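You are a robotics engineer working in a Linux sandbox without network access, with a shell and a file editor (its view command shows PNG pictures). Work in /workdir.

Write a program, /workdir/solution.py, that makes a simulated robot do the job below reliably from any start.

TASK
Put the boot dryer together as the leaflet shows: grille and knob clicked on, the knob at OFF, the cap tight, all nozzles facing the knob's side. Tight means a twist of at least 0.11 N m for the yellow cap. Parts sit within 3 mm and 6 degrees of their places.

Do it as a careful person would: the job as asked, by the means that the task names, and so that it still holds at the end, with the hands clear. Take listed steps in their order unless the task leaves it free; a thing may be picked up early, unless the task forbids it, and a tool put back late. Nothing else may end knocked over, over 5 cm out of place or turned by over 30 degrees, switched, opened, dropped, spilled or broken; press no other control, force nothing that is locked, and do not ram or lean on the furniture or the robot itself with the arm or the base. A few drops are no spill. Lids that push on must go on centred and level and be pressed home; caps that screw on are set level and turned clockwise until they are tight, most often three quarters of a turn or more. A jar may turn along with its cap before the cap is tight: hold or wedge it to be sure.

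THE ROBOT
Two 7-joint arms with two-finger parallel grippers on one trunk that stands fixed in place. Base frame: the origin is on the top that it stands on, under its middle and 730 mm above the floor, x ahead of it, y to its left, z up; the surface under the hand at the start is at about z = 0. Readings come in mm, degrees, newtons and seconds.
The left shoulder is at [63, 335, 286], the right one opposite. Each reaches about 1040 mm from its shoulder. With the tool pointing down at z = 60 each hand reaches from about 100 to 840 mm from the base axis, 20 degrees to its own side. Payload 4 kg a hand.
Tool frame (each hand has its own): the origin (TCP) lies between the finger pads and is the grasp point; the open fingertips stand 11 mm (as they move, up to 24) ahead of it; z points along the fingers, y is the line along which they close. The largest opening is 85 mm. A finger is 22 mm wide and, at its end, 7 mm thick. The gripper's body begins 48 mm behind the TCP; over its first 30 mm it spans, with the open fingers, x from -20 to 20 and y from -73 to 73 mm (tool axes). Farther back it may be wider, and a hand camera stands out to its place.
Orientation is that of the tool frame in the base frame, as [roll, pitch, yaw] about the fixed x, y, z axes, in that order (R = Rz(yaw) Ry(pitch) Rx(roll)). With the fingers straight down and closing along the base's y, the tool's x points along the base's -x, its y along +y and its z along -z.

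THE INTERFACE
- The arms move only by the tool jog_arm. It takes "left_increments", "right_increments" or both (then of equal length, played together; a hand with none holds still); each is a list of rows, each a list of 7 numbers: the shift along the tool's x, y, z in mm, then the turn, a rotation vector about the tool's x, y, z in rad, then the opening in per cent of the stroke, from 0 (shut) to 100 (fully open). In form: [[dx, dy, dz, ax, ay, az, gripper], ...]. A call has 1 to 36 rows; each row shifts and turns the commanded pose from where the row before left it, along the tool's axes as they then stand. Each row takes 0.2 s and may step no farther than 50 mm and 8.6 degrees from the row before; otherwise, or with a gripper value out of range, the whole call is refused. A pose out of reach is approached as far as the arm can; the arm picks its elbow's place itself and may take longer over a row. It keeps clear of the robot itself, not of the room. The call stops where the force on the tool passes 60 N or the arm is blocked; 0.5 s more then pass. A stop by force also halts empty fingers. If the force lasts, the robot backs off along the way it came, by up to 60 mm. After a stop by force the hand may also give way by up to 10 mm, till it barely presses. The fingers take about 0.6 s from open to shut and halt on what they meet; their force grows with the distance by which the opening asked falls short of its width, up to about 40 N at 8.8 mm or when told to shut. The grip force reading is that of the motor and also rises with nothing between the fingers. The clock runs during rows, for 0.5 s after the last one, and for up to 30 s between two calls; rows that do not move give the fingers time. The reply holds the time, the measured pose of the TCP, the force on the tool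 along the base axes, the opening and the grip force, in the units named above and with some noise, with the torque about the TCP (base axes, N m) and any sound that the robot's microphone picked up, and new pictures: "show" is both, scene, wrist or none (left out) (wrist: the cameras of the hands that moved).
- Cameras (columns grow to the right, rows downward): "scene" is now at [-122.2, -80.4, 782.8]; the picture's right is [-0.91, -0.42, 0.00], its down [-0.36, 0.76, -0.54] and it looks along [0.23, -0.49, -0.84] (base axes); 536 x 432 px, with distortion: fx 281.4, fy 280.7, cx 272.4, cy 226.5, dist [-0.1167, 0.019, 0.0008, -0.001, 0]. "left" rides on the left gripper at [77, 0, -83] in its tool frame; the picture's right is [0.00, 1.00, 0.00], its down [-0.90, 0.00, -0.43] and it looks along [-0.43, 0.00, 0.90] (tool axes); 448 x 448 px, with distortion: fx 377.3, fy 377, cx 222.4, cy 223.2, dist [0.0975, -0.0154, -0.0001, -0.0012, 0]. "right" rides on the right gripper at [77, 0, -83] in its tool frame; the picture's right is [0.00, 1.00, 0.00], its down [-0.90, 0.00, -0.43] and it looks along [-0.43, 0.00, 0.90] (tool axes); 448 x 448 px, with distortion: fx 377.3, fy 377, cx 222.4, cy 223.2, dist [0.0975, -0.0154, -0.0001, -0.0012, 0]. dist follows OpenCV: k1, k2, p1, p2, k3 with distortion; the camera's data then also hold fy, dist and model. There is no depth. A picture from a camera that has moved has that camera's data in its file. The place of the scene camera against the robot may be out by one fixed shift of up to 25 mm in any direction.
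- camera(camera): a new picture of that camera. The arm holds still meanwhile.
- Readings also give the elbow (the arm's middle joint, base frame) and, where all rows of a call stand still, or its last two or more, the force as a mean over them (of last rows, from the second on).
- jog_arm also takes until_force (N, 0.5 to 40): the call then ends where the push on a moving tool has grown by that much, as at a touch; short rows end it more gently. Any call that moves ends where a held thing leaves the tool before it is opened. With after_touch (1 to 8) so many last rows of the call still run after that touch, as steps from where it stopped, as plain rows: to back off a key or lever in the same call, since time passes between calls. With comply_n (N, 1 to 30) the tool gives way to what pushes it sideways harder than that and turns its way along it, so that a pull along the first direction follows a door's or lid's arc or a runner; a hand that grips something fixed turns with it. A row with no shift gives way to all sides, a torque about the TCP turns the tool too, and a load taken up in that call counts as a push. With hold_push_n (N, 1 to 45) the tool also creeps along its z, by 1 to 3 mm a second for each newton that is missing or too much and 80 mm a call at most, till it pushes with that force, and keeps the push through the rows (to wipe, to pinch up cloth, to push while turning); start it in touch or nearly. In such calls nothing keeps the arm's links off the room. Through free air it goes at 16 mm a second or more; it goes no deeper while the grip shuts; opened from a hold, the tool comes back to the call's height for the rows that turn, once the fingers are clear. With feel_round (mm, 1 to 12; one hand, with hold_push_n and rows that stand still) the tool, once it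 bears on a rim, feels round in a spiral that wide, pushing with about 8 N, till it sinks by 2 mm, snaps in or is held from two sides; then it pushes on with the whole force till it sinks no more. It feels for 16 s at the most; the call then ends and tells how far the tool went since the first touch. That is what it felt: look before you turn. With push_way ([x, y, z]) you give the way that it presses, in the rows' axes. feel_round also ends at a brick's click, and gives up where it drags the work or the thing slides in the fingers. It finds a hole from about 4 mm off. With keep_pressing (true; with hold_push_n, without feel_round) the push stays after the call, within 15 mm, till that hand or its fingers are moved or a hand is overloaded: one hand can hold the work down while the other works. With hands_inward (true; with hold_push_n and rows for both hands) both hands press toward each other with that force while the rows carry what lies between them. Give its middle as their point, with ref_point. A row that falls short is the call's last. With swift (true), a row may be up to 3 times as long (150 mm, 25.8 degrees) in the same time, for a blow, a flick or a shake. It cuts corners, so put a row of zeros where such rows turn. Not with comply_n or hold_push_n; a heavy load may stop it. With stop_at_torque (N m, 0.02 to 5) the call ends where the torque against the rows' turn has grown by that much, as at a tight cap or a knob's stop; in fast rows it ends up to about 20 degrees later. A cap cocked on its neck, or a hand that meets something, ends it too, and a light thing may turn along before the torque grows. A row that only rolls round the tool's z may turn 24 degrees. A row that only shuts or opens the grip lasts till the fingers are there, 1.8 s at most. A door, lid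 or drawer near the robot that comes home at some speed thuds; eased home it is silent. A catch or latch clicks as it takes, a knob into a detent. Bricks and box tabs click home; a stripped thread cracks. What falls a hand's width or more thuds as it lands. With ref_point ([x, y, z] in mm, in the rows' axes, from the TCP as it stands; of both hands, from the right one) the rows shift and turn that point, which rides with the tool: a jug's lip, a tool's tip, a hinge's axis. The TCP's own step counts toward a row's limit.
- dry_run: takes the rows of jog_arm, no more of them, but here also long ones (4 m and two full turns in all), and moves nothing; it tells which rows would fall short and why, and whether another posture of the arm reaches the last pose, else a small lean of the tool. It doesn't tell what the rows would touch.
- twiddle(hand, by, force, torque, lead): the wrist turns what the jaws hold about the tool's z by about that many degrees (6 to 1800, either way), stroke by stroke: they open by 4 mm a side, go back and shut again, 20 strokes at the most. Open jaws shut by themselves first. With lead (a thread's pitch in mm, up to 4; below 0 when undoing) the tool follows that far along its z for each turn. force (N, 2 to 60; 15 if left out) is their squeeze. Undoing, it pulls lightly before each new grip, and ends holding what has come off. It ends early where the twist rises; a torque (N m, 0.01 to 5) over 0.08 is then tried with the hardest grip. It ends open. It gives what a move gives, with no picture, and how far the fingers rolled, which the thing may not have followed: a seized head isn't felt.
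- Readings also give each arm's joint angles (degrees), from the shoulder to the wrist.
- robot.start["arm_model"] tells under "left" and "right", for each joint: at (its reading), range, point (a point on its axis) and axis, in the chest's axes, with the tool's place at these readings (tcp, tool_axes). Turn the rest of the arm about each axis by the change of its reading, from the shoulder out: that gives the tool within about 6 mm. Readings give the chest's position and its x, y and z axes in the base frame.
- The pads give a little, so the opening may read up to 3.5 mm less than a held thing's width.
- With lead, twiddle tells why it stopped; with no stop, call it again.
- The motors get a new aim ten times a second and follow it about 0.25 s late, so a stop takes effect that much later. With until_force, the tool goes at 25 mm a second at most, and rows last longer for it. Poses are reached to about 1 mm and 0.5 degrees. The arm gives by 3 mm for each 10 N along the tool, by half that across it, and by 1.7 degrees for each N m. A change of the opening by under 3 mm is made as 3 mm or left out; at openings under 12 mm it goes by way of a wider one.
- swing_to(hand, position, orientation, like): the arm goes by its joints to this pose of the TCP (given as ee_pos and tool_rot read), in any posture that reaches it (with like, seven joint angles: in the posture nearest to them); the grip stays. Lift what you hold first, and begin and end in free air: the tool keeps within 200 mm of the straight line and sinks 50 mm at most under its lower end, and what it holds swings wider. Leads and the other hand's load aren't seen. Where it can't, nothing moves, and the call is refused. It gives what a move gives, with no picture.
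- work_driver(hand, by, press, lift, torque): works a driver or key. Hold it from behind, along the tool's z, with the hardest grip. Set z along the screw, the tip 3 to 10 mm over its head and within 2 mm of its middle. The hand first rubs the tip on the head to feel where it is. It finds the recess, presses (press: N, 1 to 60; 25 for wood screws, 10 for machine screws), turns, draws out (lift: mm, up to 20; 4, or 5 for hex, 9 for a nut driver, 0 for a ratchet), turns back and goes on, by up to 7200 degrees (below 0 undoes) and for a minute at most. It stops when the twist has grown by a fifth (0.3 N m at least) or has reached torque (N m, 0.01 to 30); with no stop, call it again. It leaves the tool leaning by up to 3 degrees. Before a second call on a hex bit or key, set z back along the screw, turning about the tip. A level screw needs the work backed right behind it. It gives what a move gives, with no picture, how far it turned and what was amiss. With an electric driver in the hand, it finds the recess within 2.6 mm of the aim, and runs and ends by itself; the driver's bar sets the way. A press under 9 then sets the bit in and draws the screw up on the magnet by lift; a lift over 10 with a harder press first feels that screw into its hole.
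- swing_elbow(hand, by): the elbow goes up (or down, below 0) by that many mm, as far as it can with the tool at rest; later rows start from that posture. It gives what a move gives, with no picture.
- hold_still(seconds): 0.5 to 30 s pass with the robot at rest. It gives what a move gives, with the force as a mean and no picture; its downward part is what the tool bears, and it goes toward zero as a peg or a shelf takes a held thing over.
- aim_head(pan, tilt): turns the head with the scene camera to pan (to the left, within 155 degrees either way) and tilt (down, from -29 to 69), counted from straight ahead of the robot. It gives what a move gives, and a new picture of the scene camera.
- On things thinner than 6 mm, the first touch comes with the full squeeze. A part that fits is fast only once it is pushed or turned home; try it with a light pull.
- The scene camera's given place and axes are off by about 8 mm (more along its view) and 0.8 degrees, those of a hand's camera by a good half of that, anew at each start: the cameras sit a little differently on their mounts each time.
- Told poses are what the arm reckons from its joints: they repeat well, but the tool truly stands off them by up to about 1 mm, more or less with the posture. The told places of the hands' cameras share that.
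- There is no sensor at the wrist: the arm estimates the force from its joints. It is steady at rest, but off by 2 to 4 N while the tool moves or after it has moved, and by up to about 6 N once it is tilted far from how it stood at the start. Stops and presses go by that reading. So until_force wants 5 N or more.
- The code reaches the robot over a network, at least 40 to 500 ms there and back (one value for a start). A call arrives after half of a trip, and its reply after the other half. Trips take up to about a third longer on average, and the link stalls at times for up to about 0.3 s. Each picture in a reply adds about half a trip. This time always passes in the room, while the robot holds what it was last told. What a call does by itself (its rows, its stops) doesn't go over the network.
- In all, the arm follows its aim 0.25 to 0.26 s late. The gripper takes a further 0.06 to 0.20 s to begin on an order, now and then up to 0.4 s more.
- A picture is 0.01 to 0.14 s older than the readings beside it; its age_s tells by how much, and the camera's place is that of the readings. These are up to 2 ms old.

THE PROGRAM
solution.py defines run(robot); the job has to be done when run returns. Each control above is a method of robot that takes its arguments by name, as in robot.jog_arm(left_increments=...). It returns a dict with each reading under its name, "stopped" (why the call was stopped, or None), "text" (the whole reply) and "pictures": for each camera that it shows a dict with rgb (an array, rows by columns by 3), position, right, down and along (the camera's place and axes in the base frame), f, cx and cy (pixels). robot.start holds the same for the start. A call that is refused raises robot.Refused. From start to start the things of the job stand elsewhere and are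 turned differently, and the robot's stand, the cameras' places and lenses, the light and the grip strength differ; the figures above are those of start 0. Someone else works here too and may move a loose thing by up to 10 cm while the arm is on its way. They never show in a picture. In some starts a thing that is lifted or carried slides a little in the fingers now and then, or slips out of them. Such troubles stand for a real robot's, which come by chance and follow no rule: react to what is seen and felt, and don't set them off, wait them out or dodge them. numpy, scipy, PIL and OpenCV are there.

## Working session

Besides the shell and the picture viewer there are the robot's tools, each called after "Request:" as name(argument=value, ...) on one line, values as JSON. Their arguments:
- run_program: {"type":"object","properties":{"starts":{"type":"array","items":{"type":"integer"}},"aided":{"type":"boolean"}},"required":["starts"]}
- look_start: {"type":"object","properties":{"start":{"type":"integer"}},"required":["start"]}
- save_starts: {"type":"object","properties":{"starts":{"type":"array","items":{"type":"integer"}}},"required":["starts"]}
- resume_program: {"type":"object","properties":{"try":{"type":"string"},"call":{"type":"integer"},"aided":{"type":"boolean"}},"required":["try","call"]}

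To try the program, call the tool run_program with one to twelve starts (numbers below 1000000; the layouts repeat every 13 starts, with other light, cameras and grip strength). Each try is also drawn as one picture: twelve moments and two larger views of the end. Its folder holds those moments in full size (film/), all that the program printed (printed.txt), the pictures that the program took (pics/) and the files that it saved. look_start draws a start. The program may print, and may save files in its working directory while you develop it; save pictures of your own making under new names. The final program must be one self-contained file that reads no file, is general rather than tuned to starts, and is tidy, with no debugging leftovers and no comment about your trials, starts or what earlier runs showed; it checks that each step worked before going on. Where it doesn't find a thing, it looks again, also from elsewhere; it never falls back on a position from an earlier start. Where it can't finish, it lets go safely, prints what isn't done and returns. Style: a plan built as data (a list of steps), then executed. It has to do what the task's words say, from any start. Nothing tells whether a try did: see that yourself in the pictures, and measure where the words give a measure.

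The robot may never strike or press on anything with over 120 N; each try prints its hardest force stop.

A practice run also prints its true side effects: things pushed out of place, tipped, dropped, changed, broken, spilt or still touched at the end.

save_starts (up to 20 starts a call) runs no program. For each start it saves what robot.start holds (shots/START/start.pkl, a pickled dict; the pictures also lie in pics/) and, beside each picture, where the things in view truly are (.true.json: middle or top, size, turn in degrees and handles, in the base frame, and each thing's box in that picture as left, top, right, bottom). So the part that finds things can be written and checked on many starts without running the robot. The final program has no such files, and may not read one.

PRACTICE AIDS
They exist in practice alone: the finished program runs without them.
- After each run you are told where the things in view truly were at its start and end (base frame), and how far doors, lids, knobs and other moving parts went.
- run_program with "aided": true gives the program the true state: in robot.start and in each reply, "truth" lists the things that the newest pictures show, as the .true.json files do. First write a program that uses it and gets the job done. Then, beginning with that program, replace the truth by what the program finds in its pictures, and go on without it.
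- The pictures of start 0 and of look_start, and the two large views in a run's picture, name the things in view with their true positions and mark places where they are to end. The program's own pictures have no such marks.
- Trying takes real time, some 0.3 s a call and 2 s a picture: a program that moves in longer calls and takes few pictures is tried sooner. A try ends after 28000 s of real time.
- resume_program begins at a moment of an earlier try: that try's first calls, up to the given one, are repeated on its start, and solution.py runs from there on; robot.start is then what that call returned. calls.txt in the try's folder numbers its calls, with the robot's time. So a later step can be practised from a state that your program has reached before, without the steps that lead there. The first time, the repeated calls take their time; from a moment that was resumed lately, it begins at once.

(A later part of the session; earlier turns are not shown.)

```bash
cd /workdir; cat src/30* src/40* src/50*
```

```text
# ---------------------------------------------------------------- pictures

COLOURS = {  # lowest and highest hue, saturation and brightness (1 is that of the table)
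    "blue": ((200, 0.17, 0), (260, 1, 9)), "orange": ((10, 0.49, 0), (32, 1, 9)),
    "yellow": ((44, 0.15, 0), (80, 1, 9)), "green": ((90, 0.2, 0), (160, 1, 9)),
    "white": ((0, 0, 0.93), (360, 0.22, 9)), "grey": ((0, 0, 0), (360, 0.27, 9)),
    "dark": ((0, 0, 0), (360, 0.3, 0.85)), "strong": ((0, 0.22, 0), (360, 1, 9))}
DIRECTIONS = 8


def balanced_hsv(rgb):
    """Hue, saturation and brightness, with the picture's greys made neutral and the table's brightness 1."""
    smooth = cv2.GaussianBlur(rgb, (0, 0), 1).astype(np.float32) + 1
    pixels = smooth[::3, ::3].reshape(-1, 3)
    saturation = 1 - pixels.min(1) / pixels.max(1)
    greys = pixels[saturation <= max(0.25, np.percentile(saturation, 10))]
    tint = np.median(greys / greys.max(1, keepdims=True), axis=0)
    return cv2.cvtColor(smooth / tint / np.float32(np.percentile(greys.max(1), 70)), cv2.COLOR_RGB2HSV)


class View:
    """A picture of the hand camera, with the tool's pose and opening at that moment."""

    def __init__(self, picture, tool, width, mount):
        self.lens, self.tool, self.width = picture, tool, width
        self.rgb = picture["rgb"]
        self.size = np.array(self.rgb.shape[1::-1])
        self.image = np.sqrt(self.rgb.astype(np.float32) + 4)
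        self.hsv = balanced_hsv(self.rgb)
        axes = Rotation.from_matrix(np.c_[picture["right"], picture["down"], picture["along"]]).as_matrix()
        self.told = frame(axes, picture["position"])
        self.maps = {}
        self.remount(mount)

    def remount(self, mount):
        """Applies the camera's measured offset from its told place."""
        self.pose = self.told @ mount
        self.eye = self.pose[:3, 3]
        blind = np.zeros(self.rgb.shape[:2], np.uint8)
        for corners in gripper(round(self.width)).solids[:6]:
            outline = self.project(apply(self.tool, corners)).round().astype(np.int32)
            cv2.fillConvexPoly(blind, cv2.convexHull(outline), 1)
        blind[[0, -1]] = blind[:, [0, -1]] = 1
        self.blind = cv2.dilate(blind, np.ones((7, 7), np.uint8)) > 0

    def project(self, points):
        local = (points - self.eye) @ self.pose[:3, :3]
        depth = np.maximum(local[..., 2], 1)
        x, y = local[..., 0] / depth, local[..., 1] / depth
        k1, k2, p1, p2, k3 = self.lens["dist"]
        r = np.minimum(x * x + y * y, 2)
        gain = 1 + r * (k1 + r * (k2 + r * k3))
        u = self.lens["f"] * (x * gain + 2 * p1 * x * y + p2 * (r + 2 * x * x)) + self.lens["cx"]
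        v = self.lens["fy"] * (y * gain + p1 * (r + 2 * y * y) + 2 * p2 * x * y) + self.lens["cy"]
        return np.stack([u, v], -1)

    def cells(self, pixels):
        """Row and column indices of pixels; those outside fall on the blind border."""
        index = np.clip(pixels + 0.5, 0, self.size - 1).astype(int)
        return index[..., 1], index[..., 0]

    def clear(self, points, obstacles=()):
        """Which points are in the picture, and behind neither the fingers nor an obstacle."""
        seen = ~self.blind[self.cells(self.project(points))]
        rays = (points - self.eye) / norm(points - self.eye, axis=1, keepdims=True)
        for shape, pose in obstacles:
            middle = apply(pose, shape.centre) - self.eye
            near = seen & (middle @ middle - (rays @ middle) ** 2 < (shape.radius + 2) ** 2)
            if near.any():
                back = inv(pose)
                seen[near] = ~shape.hides(apply(back, points[near]), apply(back, self.eye), 1.0)
        return seen

    def coloured(self, points, colour):
        """Which points are in the picture, and which of those have the colour."""
        cells = self.cells(self.project(points))
        low, high = COLOURS[colour]
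        seen = ~self.blind[cells]
        return seen, seen & np.all((self.hsv[cells] >= low) & (self.hsv[cells] <= high), -1)

    def edge_maps(self, radius):
        """For each direction, a map of how near (within `radius` pixels) an edge runs that way."""
        if radius not in self.maps:
            smooth = cv2.GaussianBlur(self.image, (0, 0), 0.9)
            dx, dy = (cv2.Sobel(smooth, cv2.CV_32F, *order, scale=1 / 8) for order in ((1, 0), (0, 1)))
            strength = np.clip((np.sqrt((dx * dx + dy * dy).sum(2)) - 0.1) / 0.2, 0, 1)
            across = 0.5 * np.arctan2(2 * (dx * dy).sum(2), (dx * dx - dy * dy).sum(2))
            disc = cv2.getStructuringElement(cv2.MORPH_ELLIPSE, (2 * radius - 1,) * 2)
            maps = (strength * np.sin(across - np.pi * index / DIRECTIONS) ** 12 for index in range(DIRECTIONS))
            self.maps[radius] = np.array([
                cv2.GaussianBlur(cv2.dilate(cv2.blur(layer, (2, 2)), disc), (0, 0), radius / 2) for layer in maps])
        return self.maps[radius]

    def nearest_edges(self, pixels, directions, reach):
        """Signed distance to the best edge across each direction, and that edge's strength."""
        normals = np.c_[-directions[:, 1], directions[:, 0]]
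        steps = np.arange(-reach - 2, reach + 2.01, 0.5)
        grid = (pixels[:, None, None] + steps[:, None, None] * normals[:, None, None]
                + np.array([-1.5, 0, 1.5])[:, None] * directions[:, None, None])
        grid = grid.astype(np.float32).reshape(len(pixels), -1, 2)
        profile = cv2.remap(self.image, grid, None, cv2.INTER_LINEAR, borderMode=cv2.BORDER_REPLICATE)
        profile = profile.reshape(len(pixels), len(steps), 3, 3).mean(2)
        slope = 2 * norm(gaussian_filter1d(profile, 1.3, axis=1, order=1), axis=2)
        middle, offsets = slope[:, 1:-1], steps[1:-1]
        peaks = (middle >= slope[:, :-2]) & (middle > slope[:, 2:]) & (np.abs(offsets) <= reach)
        merit = peaks * middle / (middle + 0.5) * np.exp(-(offsets / reach) ** 2)
        best, rows = merit.argmax(1) + 1, np.arange(len(pixels))
        before, top, after = (slope[rows, best + k] for k in (-1, 0, 1))
        fine = 0.25 * (before - after) / np.minimum(before - 2 * top + after, -1e-9)
        found = merit.max(1) > 0
        return np.where(found, steps[best] + fine, reach), found * np.clip((top - 0.12) / 0.25, 0, 1)

    def match(self, shape, pose, reach, obstacles=()):
        """Visible edge points of a shape, with the pixel gradient, miss and strength of each."""
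        eye = apply(inv(pose), self.eye)
        index = np.flatnonzero(shape.showing(eye))
        index = index[~shape.hides(shape.points[index], eye)]
        index = index[self.clear(apply(pose, shape.points[index]), obstacles)]
        points = apply(pose, shape.points[index])
        if not len(points):
            return points, points, np.zeros(0), np.zeros(0)
        pixels = self.project(points)
        slopes = self.project(points[:, None] + np.eye(3)) - pixels[:, None]
        directions = np.einsum("nk,nkp->np", shape.tangents[index] @ pose[:3, :3].T, slopes)
        directions /= norm(directions, axis=1, keepdims=True) + 1e-9
        gradient = slopes[..., 1] * directions[:, :1] - slopes[..., 0] * directions[:, 1:]
        return (points, gradient, *self.nearest_edges(pixels, directions, reach))


def leverage(points, gradient, axes):
    """Pixels by which edge points move per mm and degree of a nudge in the frame `axes`."""
    torque = np.cross(points - axes[:3, 3], gradient)
    return np.c_[gradient @ axes[:3, :3], np.radians(torque) @ axes[:3, :3]]


def robust_step(jacobian, miss, strength, slack, travelled, reach):
    """Least squares step that discounts outliers; `slack` is the prior spread of each unknown."""
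    step, stiffness = np.zeros(len(slack)), 0.3 / np.maximum(slack, 1e-4) ** 2
    for scale in np.geomspace(reach, 0.25 * reach, 5):
        weighted = jacobian.T * strength / (1 + ((miss - jacobian @ step) / scale) ** 2) ** 2
        step = np.linalg.solve(weighted @ jacobian + np.diag(stiffness), weighted @ miss - stiffness * travelled)
    return step


def support(shape, pose, views, obstacles=()):
    """The share of a shape's visible edge points that lie on edges in the pictures, and their number."""
    matches = [view.match(shape, pose, 2, obstacles) for view in views]
    hits = np.concatenate([strength * np.exp(-(miss / 1.3) ** 2) for _, _, miss, strength in matches])
    return hits.sum() / max(len(hits), 12), len(hits)


def fit(shape, pose, views, slack, axes=None, reaches=(6, 4, 3, 2), obstacles=()):
    """Moves a shape onto the edges in the pictures, within `slack` along and about `axes`."""
    axes = shift(*apply(pose, shape.centre)) if axes is None else axes
    travelled, start = np.zeros(6), inv(axes) @ pose
    for reach in reaches:
        points, gradient, miss, strength = map(
            np.concatenate, zip(*(view.match(shape, pose, reach, obstacles) for view in views)))
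        jacobian = leverage(points, gradient, axes @ shift(*travelled[:3]))
        travelled = travelled + robust_step(jacobian, miss, strength, np.array(slack, float), travelled, reach)
        pose = axes @ nudge(travelled) @ start
    return pose


def calibrate(views, housing, mount):
    """Fits the camera's offset on the hand and the housing's pose together."""
    slack = np.array([8, 8, 12, 1, 1, 1, 30, 30, 0.1, 0, 0, 10.0])
    for reach in (10, 8, 6, 4, 3, 2, 2):
        rows = []
        for view in views:
            points, gradient, miss, strength = view.match(HOUSING.shape, housing, reach)
            rows.append((np.c_[-leverage(points, gradient, view.pose), leverage(points, gradient, housing)],
                         miss, strength))
        travelled = np.r_[mount[:3, 3], np.degrees(rotation_vector(mount)), 0, 0, housing[2, 3], 0, 0, 0]
        step = robust_step(*map(np.concatenate, zip(*rows)), slack, travelled, reach)
        mount, housing = mount @ nudge(step[:6]), housing @ nudge(step[6:])
        for view in views:
            view.remount(mount)
    return housing, mount



# ---------------------------------------------------------------- finding things

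ON_SURFACE = (4, 4, 0.7, 0, 0, 6)
ANY_WAY = (4, 4, 4, 6, 6, 6)
SETTLED = (3, 3, 0.7, 1.5, 1.5, 4)
SEATED = (1.5, 1.5, 1, 1.5, 1.5, 2)
IN_FINGERS = (1.5, 0.4, 1.5, 0.4, 2, 0.4)
CLOSE, WIDE = (6, 4, 3, 2), (12, 9, 6, 4, 3, 2)
SURE, FOUND = 0.45, 0.58


def near_colour(colour, spots, views):
    """Which spots have the colour close above them in some picture."""
    points = spots[:, None] + box((-14, 0, 14), (-14, 0, 14), [14])
    return np.any([view.coloured(points, colour)[1] for view in views], axis=(0, 2))


def colour_share(kind, poses, views):
    """For each pose, the share of the part's core that shows its colour."""
    points = np.einsum("nij,mj->nmi", poses[:, :3, :3], kind.core) + poses[:, None, :3, 3]
    seen, right = np.sum([view.coloured(points, kind.colour) for view in views], axis=(0, 3))
    return right / np.maximum(seen, 5)


def edge_share(shape, poses, views, tolerance):
    """For each pose, the share of the shape's edges that have a like edge within `tolerance` mm."""
    rotations, places = poses[:, :3, :3], poses[:, :3, 3]
    hits, counts = np.zeros((2, len(poses)))
    for view in views:
        centres = rotations @ shape.centre + places
        near = np.flatnonzero(np.abs(view.project(centres) - view.size / 2).max(1) < 0.55 * view.size[0])
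        if not len(near):
            continue
        radius = tolerance * view.lens["f"] / np.median(norm(centres[near] - view.eye, axis=1))
        owner, sample = np.nonzero(shape.showing(np.einsum("nji,nj->ni", rotations[near], view.eye - places[near])))
        owner = near[owner]
        points = np.einsum("nij,nj->ni", rotations[owner], shape.points[sample]) + places[owner]
        pixels = view.project(points)
        ahead = view.project(points + np.einsum("nij,nj->ni", rotations[owner], shape.tangents[sample])) - pixels
        direction = np.round(np.arctan2(ahead[:, 1], ahead[:, 0]) * DIRECTIONS / np.pi).astype(int) % DIRECTIONS
        cells = view.cells(pixels)
        seen = ~view.blind[cells]
        hits += np.bincount(owner, seen * view.edge_maps(max(2, round(radius)))[(direction, *cells)], len(poses))
        counts += np.bincount(owner, seen, len(poses))
    return hits / (counts + 6)


def likely_poses(kind, poses, views, tolerance, count):
    """The few distinct poses, out of many, that agree best with the pictures."""
    scores = np.zeros(len(poses))
    for chunk in np.array_split(np.arange(len(poses)), len(poses) // 4000 + 1):
        colour = colour_share(kind, poses[chunk], views)
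        chunk, colour = chunk[colour > 0.5], colour[colour > 0.5]
        scores[chunk] = np.sqrt(colour) * edge_share(kind.rough, poses[chunk], views, tolerance)
    order = np.argsort(-scores)[:min(4000, np.sum(scores > 0.2))]
    corners = kind.shape.corners[[0, len(kind.shape.corners) // 2, -1]]
    places = np.einsum("nij,mj->nmi", poses[order, :3, :3], corners) + poses[order, None, :3, 3]
    chosen = []
    while len(order) and len(chosen) < count:
        chosen.append(poses[order[0]])
        apart = norm(places - places[0], axis=2).max(1) > 3 * tolerance
        if sum(gap(pose, chosen[-1])[0] < 30 for pose in chosen) > count / 4:
            apart &= norm(poses[order, :3, 3] - chosen[-1][:3, 3], axis=1) > 30
        order, places = order[apart], places[apart]
    return chosen


def belief(kind, pose, views, obstacles=()):
    """How well the pictures bear out that the part is there, from 0 to 1."""
    points = apply(pose, kind.core)
    shown = np.array([np.array(view.coloured(points, kind.colour)) & view.clear(points, obstacles) for view in views])
    seen, right = shown.sum(axis=(0, 2))
    return support(kind.shape, pose, views, obstacles)[0] * min(1, (right + 1) / (0.7 * seen + 1))


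def placements(kind, rests, spots):
    """Poses for every way of resting, every distinct heading and every spot."""
    stances = []
    for rest in rests:
        period = 360 / kind.symmetry if abs(rest[2, 2]) > 0.99 else 360
        step = min(period, max(10, 400 / kind.shape.radius)) if kind.shape.radius < 100 else 6
        stances += [turn(Z, yaw) @ rest for yaw in np.linspace(0, period, round(period / step), endpoint=False)]
    poses = np.tile(np.array(stances), (len(spots), 1, 1, 1))
    poses[:, :, :3, 3] += spots[:, None]
    return poses.reshape(-1, 4, 4)


def grid(x, y, step):
    return box(np.arange(x[0], x[1] + 1, step), np.arange(y[0], y[1] + 1, step), [0])


def aim_pointer(pose, views):
    """The knob's pose turned so that its red mark lies toward -x; None if the mark doesn't show."""
    bearings = np.radians(np.arange(0, 360, 2))
    rays = np.c_[np.cos(bearings), np.sin(bearings), 0 * bearings]
    points = apply(pose, np.arange(6, 14.1, 1)[:, None, None] * rays + 18 * Z)
    redness = np.zeros(len(bearings))
    for view in views:
        if apply(inv(pose), view.eye)[2] > 40 and view.clear(points[:, ::30].reshape(-1, 3)).all():
            red, green, blue = cv2.remap(view.image, view.project(points).astype(np.float32), None,
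                                         cv2.INTER_LINEAR, borderMode=cv2.BORDER_REPLICATE).transpose(2, 0, 1)
            redness += np.clip(2 * red / (green + blue) - 1.12, 0, 1).mean(0)
    if redness.max() < 0.04:
        return None
    x, y, _ = (redness * (rays @ rays[redness.argmax()] > 0.8)) @ rays
    return pose @ turn(Z, np.degrees(np.arctan2(-y, -x)))

# ---------------------------------------------------------------- the arm

class Arm:
    """Kinematics of one arm, from the model in the start readings."""

    def __init__(self, start, side):
        model = start["arm_model"][side]
        chest = frame(np.array(start["chest axes"]).T, start["chest position"])
        self.rest = np.array(model["at"])
        self.low, self.high = np.array(model["range"]).T
        self.joints = apply(chest, np.array(model["point"]))
        self.axes = np.array(model["axis"]) @ chest[:3, :3].T
        self.axes /= norm(self.axes, axis=1, keepdims=True)
        self.tool = chest @ frame(Rotation.from_matrix(np.array(model["tool_axes"]).T).as_matrix(), model["tcp"])
        self.shoulder = np.r_[self.joints[0, :2], self.joints[1, 2]]
        self.upper = norm(self.joints[3] - self.joints[1])
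        self.fore = norm(self.joints[5] - self.joints[3])
        self.hand = norm(self.tool[:3, 3] - self.joints[5])

    def forward(self, angles):
        """The tool's pose, the joints' places and their axes at these joint angles."""
        turns = Rotation.from_rotvec(self.axes * np.radians(angles - self.rest)[:, None]).as_matrix()
        rotation, offset, joints, axes = np.eye(3), np.zeros(3), np.empty((7, 3)), np.empty((7, 3))
        for i in range(7):
            joints[i], axes[i] = rotation @ self.joints[i] + offset, rotation @ self.axes[i]
            rotation = rotation @ turns[i]
            offset = joints[i] - rotation @ self.joints[i]
        return frame(rotation, offset) @ self.tool, joints, axes

    def track(self, angles, pose, moving=np.ones(7), rounds=4):
        """Joint angles for a pose by least motion, as the robot picks them; None if out of reach."""
        for _ in range(rounds + 1):
            tool, joints, axes = self.forward(angles)
            error = np.r_[(pose[:3, 3] - tool[:3, 3]) / 1000, tool[:3, :3] @ rotation_vector(inv(tool) @ pose)]
            if norm(error) < 1e-3:
                return angles
            jacobian = np.r_[np.cross(axes, tool[:3, 3] - joints).T / 1000, axes.T] * moving
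            step = np.degrees(jacobian.T @ np.linalg.solve(jacobian @ jacobian.T + 1e-5 * np.eye(6), error))
            angles = angles + step * min(1, 25 / np.abs(step).max())
        return None

    def room(self, angles):
        """Degrees left to the nearest joint limit; a nearly straight elbow or wrist counts as one."""
        return min((angles - self.low).min(), (self.high - angles).min(), angles[3] - 10, abs(angles[5]) - 10)

    def posture(self, pose):
        """Elbow-up joint angles of the right arm for a pose, or None."""
        wrist = pose[:3, 3] - self.hand * pose[:3, 2] - self.shoulder
        span = norm(wrist)
        cosine = (span ** 2 - self.upper ** 2 - self.fore ** 2) / (2 * self.upper * self.fore)
        if not -0.85 < cosine < 0.995:
            return None
        bend = np.arccos(cosine)
        heading = np.degrees(np.arctan2(wrist[1], wrist[0]))
        lean = np.arccos(wrist[2] / span) - np.arctan2(self.fore * np.sin(bend), self.upper + self.fore * cosine)
        local = turn(Y, -np.degrees(lean + bend)) @ turn(Z, -heading) @ pose @ turn(Z, 180)
        sideways = np.degrees(np.arctan2(local[1, 2], local[0, 2]))
        pitch = np.degrees(np.arccos(np.clip(local[2, 2], -1, 1)))
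        roll = turn(Y, -pitch) @ turn(Z, -sideways) @ local
        seed = np.array([heading, np.degrees(lean), 0, np.degrees(bend), -sideways, pitch,
                         -np.degrees(np.arctan2(roll[1, 0], roll[0, 0]))])
        angles = self.track(seed, pose, np.array([1, 1, 0, 1, 1, 1, 1]), 12)
        return None if angles is None else (angles + 180) % 360 - 180

    def follow(self, angles, poses):
        """Joint angles along a path of poses, or None where a joint would run out."""
        trail, least = [], min(2.0, self.room(angles) - 0.5)
        for pose in poses:
            angles = self.track(angles, pose)
            if angles is None or self.room(angles) < least:
                return None
            trail.append(angles)
        return trail


class Hand:
    """Sends one hand's moves to the robot and keeps its latest readings."""

    def __init__(self, robot, side):
        self.robot, self.side = robot, side
        self.arm = Arm(robot.start, side)
        self.opening = 85.0
        self.mount = np.eye(4)
        self.sounds = ""
        self.read(robot.start)

    def read(self, reply):
        self.reply = reply
        rotation = Rotation.from_euler("xyz", reply[self.side + "_tool_rot"], degrees=True).as_matrix()
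        self.pose = frame(rotation, reply[self.side + "_ee_pos"])
        self.angles = np.array(reply[self.side + "_joint angles"], float)
        self.width = reply[self.side + "_gripper_width"]
        self.sounds += str(reply.get("heard") or "")
        return reply["stopped"]

    def call(self, control, **arguments):
        return self.read(getattr(self.robot, control)(**arguments))

    def jog(self, poses, **options):
        """Moves through poses, one a row; returns why the robot stopped, or None."""
        steps = [inv(a) @ b for a, b in zip([self.pose] + poses, poses)]
        rows = [[*map(float, step[:3, 3]), *map(float, rotation_vector(step)), float(self.opening / 0.85)]
                for step in steps]
        for first in range(0, len(rows), 36):
            stopped = self.call("jog_arm", **{self.side + "_increments": rows[first:first + 36]}, **options)
            if stopped:
                return stopped
        return None

    def go(self, pose, step=35, degrees=7, **options):
        return self.jog(between(self.pose, pose, step, degrees), **options)

    def grip(self, opening):
        self.opening = float(np.clip(opening, 0, 85))
        self.jog([self.pose] * 2)

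    def swing(self, pose, angles):
        orientation = Rotation.from_matrix(pose[:3, :3]).as_euler("xyz", degrees=True)
        return self.call("swing_to", hand=self.side, position=pose[:3, 3].tolist(),
                         orientation=orientation.tolist(), like=angles.tolist())

    def look(self):
        self.jog([self.pose], show="wrist")
        return View(self.reply["pictures"][self.side], self.pose, self.width, self.mount)
```

```bash
cd /workdir; cat src/60* src/70*
```

```text
# ---------------------------------------------------------------- what is known of the table

WORK_AREA = (60, 460), (-1060, 60)
BEHIND = Shape([np.array([(x, y, z) for y in (-1300, 400) for x, z in ((70, 0), (-70, 280), (-600, 280), (-600, 0))])],
               spacing=400)
COLUMN = Shape([round_post((0, 60), (330, 60))], spacing=100)


@dataclass(eq=False)
class Part:
    kind: Kind
    pose: np.ndarray

    @property
    def centre(self):
        return apply(self.pose, self.kind.shape.centre)

    @property
    def standing(self):
        """Upright on the table or in a holder."""
        return angle(self.pose[:3, 2], Z) < 4 and abs(self.pose[2, 3] - self.kind.upright[2, 3]) < 3


class Scene:
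    """The housing, the parts fitted to it (in its frame), the loose parts and what stands around."""

    def __init__(self, arm):
        self.housing = None
        self.fitted, self.loose, self.holders = [], [], []
        self.fixtures = [(BEHIND, np.eye(4)), (COLUMN, shift(*arm.shoulder[:2], 0))]
        self.clutter = cKDTree(np.empty((0, 2)))
        self.extent = WORK_AREA

    def things(self, without=None):
        """Shapes and poses of everything known on the table."""
        if self.housing is None:
            return []
        return ([(HOUSING.rough, self.housing)] + [(HOLDER, pose) for pose in self.holders]
                + [(part.kind.rough, self.housing @ part.pose) for part in self.fitted if part is not without]
                + [(part.kind.rough, part.pose) for part in self.loose if part is not without])

    def missing(self, kind):
        return STOCK[kind] - sum(part.kind is kind for part in self.fitted + self.loose)

    def vacant_holders(self):
        return [pose for pose in self.holders if all(gap(pose, part.pose)[0] > 25 for part in self.loose)]

    def surfaces(self, spots):
        """The spots, lifted onto the housing or a holder where they lie over one."""
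        spots = spots.copy()
        for shape, pose in [(HOLDER, pose) for pose in self.holders] + [(HOUSING.rough, self.housing)]:
            over = shape.distance(apply(inv(pose), spots * (1, 1, 0) + 10 * Z)) < 0
            spots[over, 2] = IN_HOLDER + SPIGOT if shape is HOLDER else DECK
        return spots

    def find_housing(self, views, spots):
        """Searches the pictures for the housing; tells whether it was found."""
        poses = likely_poses(HOUSING, placements(HOUSING, [np.eye(4)], spots), views, 10, 8)
        poses = [fit(HOUSING.shape, pose, views, (15, 15, 5, 0, 0, 6), reaches=(10, 8, 6, 4, 3)) for pose in poses]
        beliefs = [support(HOUSING.shape, pose, views)[0] for pose in poses]
        if max(beliefs, default=0) < SURE:
            return False
        pose = poses[np.argmax(beliefs)]
        self.housing = raised(pose, -pose[2, 3])
        return True

    def judge(self, kind, guess, views, slack, without=None, reaches=CLOSE):
        """Fits a part from a first guess; returns the belief in it and its pose."""
        obstacles = self.things(without)
        if kind.spigot and Part(kind, guess).standing:
            obstacles.append((HOLDER, guess))
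        pose = fit(kind.shape, guess, views, slack, None, reaches, obstacles)
        if kind.symmetry == ROUND:
            pose = pose @ turn(Z, -np.degrees(rotation_vector(inv(guess) @ pose)[2]))
        return belief(kind, pose, views, obstacles), pose

    def locate(self, part, views):
        """Refines a loose part's pose from close by; tells whether it is still there."""
        kind, slack = part.kind, ON_SURFACE if part.standing else SETTLED
        score, pose = self.judge(kind, part.pose, views, slack, part, WIDE)
        if score < 0.78:
            spot = part.centre * (1, 1, 0)
            nearby = placements(kind, [shift(*-spot) @ part.pose], spot + grid((-24, 24), (-24, 24), 3))
            for guess in likely_poses(kind, nearby, views, 2.5, 16):
                other_score, other = self.judge(kind, guess, views, slack, part)
                if other_score - 0.08 > score:
                    score, pose = other_score - 0.08, other
        if score < SURE:
            return False
        pointed = aim_pointer(pose, views) if kind.pointer else None
        if pointed is None:
            pose = min((pose @ spin for spin in kind.alike), key=lambda pose: gap(pose, part.pose)[1])
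        part.pose = pose if pointed is None else pointed
        return True

    def find(self, kind, views, spots, fallen=False):
        """Adds the missing parts of a kind that the pictures show, standing or fallen over."""
        spots = self.surfaces(spots) if fallen or not kind.spigot else spots
        for shape, pose in self.things():
            spots = spots[(shape.distance(apply(inv(pose), spots + 12 * Z)) > 6) | (shape is HOLDER)]
        spots = spots[near_colour(kind.colour, spots, views)]
        rests = [np.eye(4)] + kind.fallen if fallen else [kind.upright]
        found = []
        for pose in likely_poses(kind, placements(kind, rests, spots), views, 4, 4 * self.missing(kind) + 12 * fallen + 4):
            score, pose = self.judge(kind, pose, views, ON_SURFACE)
            if fallen:
                free_score, free_pose = self.judge(kind, pose, views, ANY_WAY)
                score, pose = (free_score, free_pose) if free_score > score + 0.06 else (score, pose)
            found.append((score, Part(kind, pose)))
        for score, part in sorted(found, key=lambda entry: -entry[0]):
            core = apply(part.pose, kind.core)
            if score > FOUND and self.missing(kind) > 0 and all(
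                    other.kind.rough.distance(apply(inv(other.pose), core)).min() > 2 for other in self.loose):
                self.add(part, views)

    def add(self, part, views):
        if part.kind.pointer:
            pointed = aim_pointer(part.pose, views)
            part.pose = part.pose if pointed is None else pointed
        if part.kind.spigot and part.standing:
            self.holders = [pose for pose in self.holders if gap(pose, part.pose)[0] > 30] + [part.pose]
        self.loose.append(part)

    def review(self, views):
        """Forgets the loose parts that the pictures show to be gone from their places."""
        for part in list(self.loose):
            obstacles = self.things(part)
            if support(part.kind.shape, part.pose, views, obstacles)[1] > 25:
                if self.judge(part.kind, part.pose, views, ON_SURFACE, part)[0] < SURE:
                    self.loose.remove(part)

    def note_surroundings(self, views):
        """Marks the coloured things that are not of the kit, and the stretch of table that the kit takes."""
        places = np.array([part.centre for part in self.loose] + [self.housing[:3, 3]])
        self.extent = tuple(zip(places.min(0), places.max(0)))[:2]
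        spots = grid((WORK_AREA[0][0], self.extent[0][1]), (-1060, 200), 10) + 40 * Z
        seen, coloured = np.zeros((2, len(spots)))
        for view in views:
            beyond = spots + (spots - view.eye) * 40 / (view.eye[2] - 40)
            clear = view.clear(beyond, self.things()) & (np.abs(spots[:, 1] - view.eye[1]) < 200)
            seen += clear
            coloured += clear & view.coloured(spots, "strong")[1]
        spots = spots[(seen > 0) & (coloured == seen)]
        for shape, pose in self.things():
            spots = spots[shape.distance(apply(inv(pose), spots - 30 * Z)) > 20]
        self.clutter = cKDTree(spots[:, :2])

    def crowding(self, points):
        """A cost for reaching low over foreign things, whose height isn't known."""
        low = points[points[:, 2] < 220]
        over = np.isfinite(self.clutter.query(low[:, :2], distance_upper_bound=15)[0])
        return np.sum(1 - low[over, 2] / 220) / 4


# ---------------------------------------------------------------- planning

HOVER = 90
NEAR = 45
MOST_TILT = 68
PATH_MARGIN = 20


@dataclass(eq=False)
class Seat:
    """Where a part is put: its pose, how deep it goes in, and how far above it may be let go."""
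    pose: np.ndarray
    depth: float = 0
    drop: float = 2
    on_housing: bool = False


def squared(tool, planned):
    """A tool pose in a part's frame, once the shut fingers have centred the part and turned it flat to them."""
    offset = inv(planned) @ tool
    return planned @ shift(offset[0, 3], 0, offset[2, 3]) @ turn(Y, np.degrees(rotation_vector(offset)[1]))


def clearance(points, obstacles, enough=40):
    """The least distance from the points to the table or an obstacle, up to `enough`."""
    least = min(enough, points[:, 2].min())
    for shape, pose in obstacles:
        near = points[norm(points - apply(pose, shape.centre), axis=1) < shape.radius + max(least, 0)]
        if len(near):
            least = min(least, shape.distance(apply(inv(pose), near)).min())
    return least


class Planner:
    """Chooses grasps, viewpoints and paths that the arm can reach and that keep clear of things."""

    def __init__(self, arm, scene):
        self.arm, self.scene = arm, scene

    def strain(self, tool):
        """A cost for the arm's posture at a tool pose; infinite if it can't be reached."""
        angles = self.arm.posture(tool)
        room = -1 if angles is None else self.arm.room(angles)
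        if room < 4:
            return np.inf
        return max(0, 16 - room) / 5 + (angles[6] / 130) ** 2 + (angles[4] / 120) ** 2

    def effort(self, grasp, seat, obstacles):
        """A cost for taking a part from, or leaving it at, a place; infinite if that can't be done."""
        tool = raised(seat.pose, seat.drop) @ grasp.pose
        shut, wide = gripper(round(grasp.width)).skin, gripper(grasp.opening).skin
        room = 5
        for skin, pose in ((shut, tool), (wide, tool), (wide, backed(tool, 20)), (wide, backed(tool, 55)),
                           (shut, raised(tool, 25)), (shut, raised(tool, 55))):
            room = clearance(apply(pose, skin), obstacles, room)
            if room < 0.8:
                return np.inf
        strain = self.strain(seat.pose @ grasp.pose)
        if strain == np.inf or np.inf in (self.strain(backed(tool, HOVER)), self.strain(raised(tool, HOVER))):
            return np.inf
        return strain + (5 - room) / 3 + self.scene.crowding(apply(tool, wide))

    def turnings(self, grasp, seat):
        """The like-looking turns of a part at a seat that may be in reach, each with a cost for its tilt."""
        tools = seat.pose @ np.array(grasp.kind.alike) @ grasp.pose
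        tilts = np.degrees(np.arccos(np.clip(-tools[:, 2, 2], -1, 1)))
        spans = norm(tools[:, :3, 3] - self.arm.hand * tools[:, :3, 2] - self.arm.shoulder, axis=1)
        usable = (tilts < MOST_TILT) & (spans > 250) & (spans < self.arm.upper + self.arm.fore)
        return [((tilts[index] / 30) ** 2, grasp.kind.alike[index]) for index in np.flatnonzero(usable)]

    def best_turning(self, grasp, seat, obstacles):
        """The least cost of a grasp at a seat, and the grasp as turned for it."""
        best = np.inf, None
        for cost, spin in self.turnings(grasp, seat):
            turned = Grasp(grasp.kind, spin @ grasp.pose, grasp.width)
            if cost + self.strain(seat.pose @ turned.pose) < best[0]:
                cost += self.effort(turned, seat, obstacles)
                best = (cost, turned) if cost < best[0] else best
        return best

    def transfer(self, part, seats, without=None):
        """The best grasp to take a part to one of the seats, and that seat; None if there is none."""
        source = Seat(part.pose, drop=0)
        obstacles = self.scene.things(without or part) + self.scene.fixtures
        ranked = []
        for grasp in part.kind.grasps:
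            at_source = [cost for cost, _ in self.turnings(grasp, source)]
            at_seats = at_source and [cost for seat in seats for cost, _ in self.turnings(grasp, seat)]
            if at_seats:
                ranked.append((grasp.cost + min(at_source), min(at_seats), grasp))
        best, choice = np.inf, None
        for first, second, grasp in sorted(ranked, key=lambda entry: entry[0] + entry[1]):
            if first + second > best - 0.3:
                break
            if not grasp.passes:
                continue
            picking, turned = self.best_turning(grasp, source, obstacles)
            for seat in seats:
                if grasp.cost + picking + second < best - 0.3:
                    total = grasp.cost + picking + self.best_turning(grasp, seat, obstacles)[0]
                    if total < best:
                        best, choice = total, (turned, seat)
        return choice

    def free_spots(self, kind, without=None):
        """Spots on the kit's stretch of table with room all round, the roomiest first."""
        spots = grid(*self.scene.extent, 20)
        room = self.scene.clutter.query(spots[:, :2], distance_upper_bound=500)[0]
        for shape, pose in self.scene.things(without) + self.scene.fixtures:
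            room = np.minimum(room, shape.distance(apply(inv(pose), spots + 10 * Z)))
        reach = norm(spots[:, :2] - self.arm.shoulder[:2], axis=1)
        merit = np.minimum(room, 90) - 0.1 * np.abs(reach - 400) - 0.1 * (spots[:, 0] - self.arm.shoulder[0])
        chosen = []
        for index in np.argsort(-merit):
            if room[index] > kind.shape.radius + 10 and all(norm(spots[index] - spot) > 100 for spot in chosen):
                chosen.append(spots[index])
        return chosen[:3]

    def stands(self, kind, without=None):
        """Seats where a part can be set down upright, to be gripped anew."""
        if kind.spigot:
            holders = sorted(self.scene.vacant_holders(), key=lambda pose: abs(
                norm(pose[:2, 3] - self.arm.shoulder[:2]) - 420))
            return [Seat(pose @ spin, SPIGOT, 5) for pose in holders[:3] for spin in spins(4 // kind.symmetry)]
        return [Seat(shift(*spot) @ spin) for spot in self.free_spots(kind, without)
                for spin in spins(1 if len(kind.alike) > 8 else 8)]

    def beds(self, kind, without=None):
        """Seats where a part can be laid on its side, to be gripped anew."""
        return [Seat(shift(*spot) @ spin @ rest) for spot in self.free_spots(kind, without)
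                for spin in spins(8) for rest in kind.fallen if abs(rest[2, 2]) < 0.9]

    def detour(self, part, goal):
        """A grasp and a place on the way, for a part that can't go to its goal in one grip."""
        kind = part.kind
        stands = self.stands(kind, part)
        for seats, onward in ((stands, [goal]), (self.beds(kind, part), [goal] * (not kind.pointer) + stands)):
            seats = list(seats)
            for _ in range(4):
                choice = seats and self.transfer(part, seats)
                if not choice:
                    break
                if self.transfer(Part(kind, choice[1].pose), onward, part):
                    return choice
                seats.remove(choice[1])
        return None

    def viewpoints(self, point, count):
        """Tool poses that look at a point from well-spread sides."""
        obstacles = self.scene.things() + self.scene.fixtures
        options = []
        for yaw, tilt, distance in itertools.product(range(-140, 141, 35), (-20, -5, 10, 25), (270, 330, 400)):
            tool = pointing_down((0, 0, 0), yaw, tilt)
            eye = point - distance * tool[:3, :3] @ CAMERA_AXIS
            tool = shift(*(eye - apply(tool, CAMERA_PLACE))) @ tool
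            cost = self.strain(tool) + max(0, tilt) / 15 + abs(distance - 300) / 70
            if cost < np.inf and tool[2, 3] > 150 and clearance(apply(tool, gripper(85).skin), obstacles) >= 40:
                options.append((cost, eye, tool))
        chosen = []
        while options and len(chosen) < count:
            merits = [min([norm(eye - other[1]) + gap(tool, other[2])[1] for other in chosen] + [260]) / 40 - cost
                      for cost, eye, tool in options]
            chosen.append(options.pop(np.argmax(merits)))
        return sorted((tool for _, _, tool in chosen), key=lambda tool: np.arctan2(tool[1, 0], tool[0, 0]))

    def ceiling(self, tool):
        """How high the tool can rise straight up from a pose."""
        while tool[2, 3] < 450 and self.strain(raised(tool, 30)) < np.inf:
            tool = raised(tool, 20)
        return tool[2, 3]

    def route(self, hand, goal, load=None):
        """Rows from the hand's pose to the goal over the lowest clear height, and the posture they end in."""
        skin = gripper(round(hand.width)).skin
        if load:
            skin = np.vstack([skin, apply(inv(load.pose), load.kind.rough.skin)])
        obstacles = self.scene.things() + self.scene.fixtures
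        step = (25, 6) if load else (40, 8)
        ends = [apply(pose, skin) for pose in (hand.pose, goal)]
        slim = min(2, *(clearance(points, obstacles) - 1 for points in ends))
        crowded = 2 + max(map(self.scene.crowding, ends))

        def keeps(poses, margin):
            return all(clearance(points, obstacles, margin) >= margin and self.scene.crowding(points) < crowded
                       for points in (apply(pose, skin) for pose in poses))

        ceilings = [(pose, self.ceiling(pose)) for pose in (hand.pose, goal)]
        for height in np.arange(min(hand.pose[2, 3], goal[2, 3]), 450, 20):
            first, last = (lifted(pose, min(height, ceiling)) for pose, ceiling in ceilings)
            up, down = between(hand.pose, first, *step), between(last, goal, *step)
            rising, end = self.arm.follow(hand.angles, up), self.arm.posture(last)
            if rising is None or end is None or not keeps([first, last], PATH_MARGIN):
                continue
            across = [first]
            for share in np.linspace(0, 1, 41)[1:-1]:
                pose = self.arm.forward(rising[-1] + share * (end - rising[-1]))[0]
                pose[2, 3] = first[2, 3] + share * (last[2, 3] - first[2, 3])
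                across.append(lifted(pose, np.interp(share, (0, 0.4, 0.6, 1), (first[2, 3], height, height, last[2, 3]))))
            across = respaced(across + [last], *step)
            if keeps(across, PATH_MARGIN) and keeps(up + down, slim):
                trail = self.arm.follow(rising[-1], across + down)
                if trail:
                    return up + across + down, trail[-1]
        return None, None
```

```bash
cd /workdir; sed -n 1,270p src/80*
```

```text
# ---------------------------------------------------------------- doing the job

ATTEMPTS = 8
TOUCH = 6
CLICK = 30
CAP_TORQUE, CAP_PITCH = 0.24, 3
FIRST_SURVEY, SECOND_SURVEY = (280, -20, 0), (270, 0, 70)


class Setback(Exception):
    """A move went wrong in a way that another attempt can mend."""


class Stuck(Exception):
    """The job can't go on."""


class Job:
    def __init__(self, robot):
        self.robot = robot
        self.hand = Hand(robot, "right")
        self.arm = self.hand.arm
        self.scene = Scene(self.arm)
        self.planner = Planner(self.arm, self.scene)
        self.load = None
        self.last_seen = None
        self.overview = []

    # ---- moving

    def move(self, poses, **options):
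        """Jogs through poses. With options a stop is expected and returned; otherwise it is a setback."""
        stopped = self.hand.jog(poses, **options)
        self.check_load(stopped)
        if stopped and not options:
            raise Setback(stopped)
        return stopped

    def check_load(self, stopped=None):
        if self.load and ("left the tool" in (stopped or "") or self.hand.width < self.load.width - 6):
            kind, self.last_seen = self.load.kind, (self.hand.pose @ inv(self.load.pose))[:3, 3]
            self.load = None
            raise Setback(f"the {kind.name} slipped out of the fingers")

    def go(self, pose, step=25, **options):
        return self.move(between(self.hand.pose, pose, step, 6), **options)

    def settle(self, pose):
        """Goes to a pose close by and trims off what the arm falls short."""
        for _ in range(3):
            if np.all(np.array(gap(self.hand.pose, pose)) < (0.4, 0.3)):
                return
            self.move(between(self.hand.pose, pose, 10, 4) + [pose])
        if gap(self.hand.pose, pose)[0] > 2:
            raise Setback("the arm fell short of a pose")

    def travel(self, goal, onward=()):
        """Goes to a pose on a clear path, in a posture from which the onward poses are in reach."""
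        onward = respaced([goal, *onward], 20, 6) if len(onward) else []
        for unwound in (False, True):
            path, angles = self.planner.route(self.hand, goal, self.load)
            fine = path and self.arm.follow(angles, onward) is not None
            if path and unwound or fine and abs(angles[2]) < (25 if onward and not self.load else 65):
                return self.move(path)
            if not unwound:
                self.unwind(goal)
        raise Setback("no clear path was found")

    def unwind(self, goal):
        """Rises high over everything and swings into a plain posture, turned toward the goal."""
        tops = [apply(pose, shape.corners)[:, 2].max() for shape, pose in self.scene.things()]
        height = max(tops + [260]) + 80 + (70 if self.load else 0)

        def overhead(tool):
            away = tool[:2, 3] - self.arm.shoulder[:2]
            bearing = np.clip(np.arctan2(away[1], away[0]), -1.1, 0.6)
            place = self.arm.shoulder[:2] + 340 * np.array([np.cos(bearing), np.sin(bearing)])
            return pointing_down((*place, height), np.clip(np.degrees(np.arctan2(tool[1, 0], tool[0, 0])), -130, 110))

        if self.hand.pose[2, 3] < height - 10:
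            path, _ = self.planner.route(self.hand, overhead(self.hand.pose), self.load)
            self.move(path or between(self.hand.pose, lifted(self.hand.pose, height), 25, 6))
        self.swing(overhead(goal))

    def swing(self, pose):
        try:
            stopped = self.hand.swing(pose, self.arm.posture(pose))
        except self.robot.Refused as refusal:
            print("The arm would not swing:", refusal)
            return
        self.check_load(stopped)
        if stopped:
            raise Setback(stopped)

    def look(self):
        view = self.hand.look()
        self.check_load()
        return view

    # ---- looking

    def survey(self, x, tilt, offset):
        """Pictures of the whole work area from above."""
        views = []
        for y in np.linspace(WORK_AREA[1][0] + 120, WORK_AREA[1][1] - 100, 6) + offset:
            tool = pointing_down((x, y, 345), 0, tilt)
            if self.planner.strain(tool) < np.inf:
                self.travel(tool)
                views.append(self.look())
        return views

    def look_around(self, point, count=3):
        views = []
        for tool in self.planner.viewpoints(point, count):
            self.travel(tool)
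            views.append(self.look())
        return views

    def make_room(self):
        """Parks the left hand and turns the right hand's camera outward."""
        left = Hand(self.robot, "left")
        left.go(lifted(left.pose, 380))
        left.go(frame(left.pose[:3, :3], (470, 300, 380)))
        self.go(lifted(self.hand.pose, 345))
        self.swing(pointing_down((280, WORK_AREA[1][0] + 120, 345), 0, -20))

    def find_housing(self):
        """Finds the housing, and measures against it how the camera truly sits on the hand."""
        self.overview = self.survey(*FIRST_SURVEY)
        if not self.scene.find_housing(self.overview, grid(*WORK_AREA, 15)):
            self.overview += self.survey(*SECOND_SURVEY)
            if not self.scene.find_housing(self.overview, grid(*WORK_AREA, 10)):
                raise Stuck("it is not in sight")
        views = self.overview + self.look_around(apply(self.scene.housing, DECK * Z), 4)
        for _ in range(2):
            self.scene.housing, self.hand.mount = calibrate(views, self.scene.housing, self.hand.mount)
        return support(HOUSING.shape, self.scene.housing, views)[0] > 0.6

    def find_parts(self):
        """Lists the parts that stand on the table, looking a second time if any is missing."""
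        for kind in STOCK:
            self.scene.find(kind, self.overview, grid(*WORK_AREA, 5))
        if any(map(self.scene.missing, STOCK)):
            self.overview += self.survey(*SECOND_SURVEY)
            self.take_stock(self.overview, grid(*WORK_AREA, 5))
        self.scene.note_surroundings(self.overview)

    def take_stock(self, views, spots):
        """Brings the list of loose parts up to date with new pictures."""
        self.scene.review(views)
        for fallen, kind in itertools.product((False, True), STOCK):
            if self.scene.missing(kind):
                self.scene.find(kind, views, spots, fallen)

    def search(self, kind):
        """Looks for a part that has gone from its place: first close by, then everywhere."""
        if not self.load:
            self.hand.grip(85)
        views = []
        if self.last_seen is not None:
            x, y, _ = self.last_seen
            spots = grid(*WORK_AREA, 5)
            views = self.look_around(np.array([x, y, 30]))
            self.take_stock(views, spots[norm(spots[:, :2] - (x, y), axis=1) < 190])
        for stance in (FIRST_SURVEY, SECOND_SURVEY):
            if self.scene.missing(kind):
                views += self.survey(*stance)
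                self.take_stock(views, grid(*WORK_AREA, 5))
        if not any(part.kind is kind for part in self.scene.loose):
            raise Stuck(f"no {kind.name} was found")

    def track_housing(self, view, seat):
        """Refines the housing's pose near a seat, or finds it anew; returns how it has moved."""
        before = self.scene.housing
        obstacles = self.scene.things()[1:]
        if self.load:
            obstacles.append((self.load.kind.rough, view.tool @ inv(self.load.pose)))
        pose = fit(HOUSING.shape, before, [view], (2, 2, 0.2, 0, 0, 0.7), shift(*seat[:3, 3]), WIDE, obstacles)
        share, count = support(HOUSING.shape, pose, [view], obstacles)
        if count > 30 and share < 0.4:
            x, y, _ = before[:3, 3]
            views = self.look_around(apply(before, DECK * Z))
            if not self.scene.find_housing(views, grid((x - 140, x + 140), (y - 140, y + 140), 10)):
                raise Stuck("the housing was lost from sight")
            raise Setback("the housing had moved")
        self.scene.housing = pose
        return pose @ inv(before)

    def track_load(self, view):
        """Measures how the part sits in the fingers."""
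        kind, held = self.load.kind, view.tool @ inv(self.load.pose)
        guesses = [held]
        if support(kind.shape, fit(kind.shape, held, [view], IN_FINGERS, view.tool), [view])[0] < 0.7:
            slides = np.array([view.tool @ shift(x, 0, z) @ turn(Y, pitch) @ inv(self.load.pose) for x, z, pitch
                               in itertools.product(range(-18, 19, 3), range(-15, 31, 3), range(-50, 51, 5))])
            guesses += likely_poses(kind, slides, [view], 2.5, 12)
        poses = [fit(kind.shape, guess, [view], IN_FINGERS, view.tool) for guess in guesses]
        scores = np.array([support(kind.shape, pose, [view])[0] for pose in poses])
        scores[1:] -= 0.08
        if scores.max() > 0.35:
            self.load.pose = inv(poses[scores.argmax()]) @ view.tool

    # ---- picking and placing

    def confirm(self, part, distance, degrees):
        """Looks at a loose part; a setback unless it is about where it was thought to be."""
        before, self.last_seen = part.pose, part.centre
        if not self.scene.locate(part, [self.look()]):
            self.scene.loose.remove(part)
            raise Setback(f"the {part.kind.name} was not where it had been seen")
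        if np.any(np.array(gap(before, part.pose)) > (distance, degrees)):
            raise Setback(f"the {part.kind.name} had shifted")

    def pick(self, part, grasp):
        """Takes a loose part, after checking from close by where it is."""
        self.hand.opening = grasp.opening
        tool = part.pose @ grasp.pose
        self.travel(backed(tool, HOVER), [tool, raised(tool, HOVER)])
        self.confirm(part, 8, 12)
        tool = part.pose @ grasp.pose
        try:
            self.go(backed(tool, 50))
            if not self.go(tool, 5, until_force=TOUCH + 2):
                self.settle(tool)
            self.confirm(part, 4, 8)
            self.scene.loose.remove(part)
            if gap(self.hand.pose, tool)[0] > 4:
                raise Setback(f"the fingers did not get round the {part.kind.name}")
            self.hand.grip(0)
            if abs(self.hand.width - grasp.width) > 5:
                raise Setback(f"the fingers did not close on the {part.kind.name}")
        except Setback:
            self.withdraw(grasp.opening)
            raise
        self.load = Grasp(part.kind, squared(inv(part.pose) @ self.hand.pose, grasp.pose), grasp.width)
        start = self.hand.pose
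        self.move(between(start, raised(start, 24), 6, 6) + between(raised(start, 24), raised(start, NEAR), 12, 6))

    def withdraw(self, opening):
        """Opens the fingers and backs them off."""
        self.load = None
        self.hand.grip(opening)
        start = self.hand.pose
        self.move(between(start, backed(start, 30), 10, 6) + between(backed(start, 30), backed(start, HOVER), 25, 6))

    def line_up(self, seat):
        """Brings the held part just over a seat, steering by the pictures; returns the seat's pose."""
        place, height = seat.pose, NEAR
        for _ in range(8):
            obstacles = self.scene.things() + self.scene.fixtures
            here = Seat(place, seat.depth, seat.drop)
            if self.planner.effort(self.load, here, obstacles) == np.inf or height == NEAR:
                turned = self.planner.best_turning(self.load, here, obstacles)[1]
                if turned is None:
                    return None
                self.load, height = turned, NEAR
            tool = raised(place, seat.depth + height) @ self.load.pose
            if np.any(np.array(gap(self.hand.pose, tool)) > (NEAR + 5, 10)):
                self.travel(tool, [place @ self.load.pose])
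            self.settle(tool)
            view = self.look()
            self.track_load(view)
            if seat.on_housing:
                place = self.track_support(view, self.track_housing(view, place) @ place)
            distance, swing = gap(tool, raised(place, seat.depth + height) @ self.load.pose)
            if height < NEAR and distance < 2.5 and swing < 2.5:
                break
            height = 8 if distance < 8 and swing < 8 else NEAR - 1
        self.settle(raised(place, seat.depth + 6) @ self.load.pose)
```

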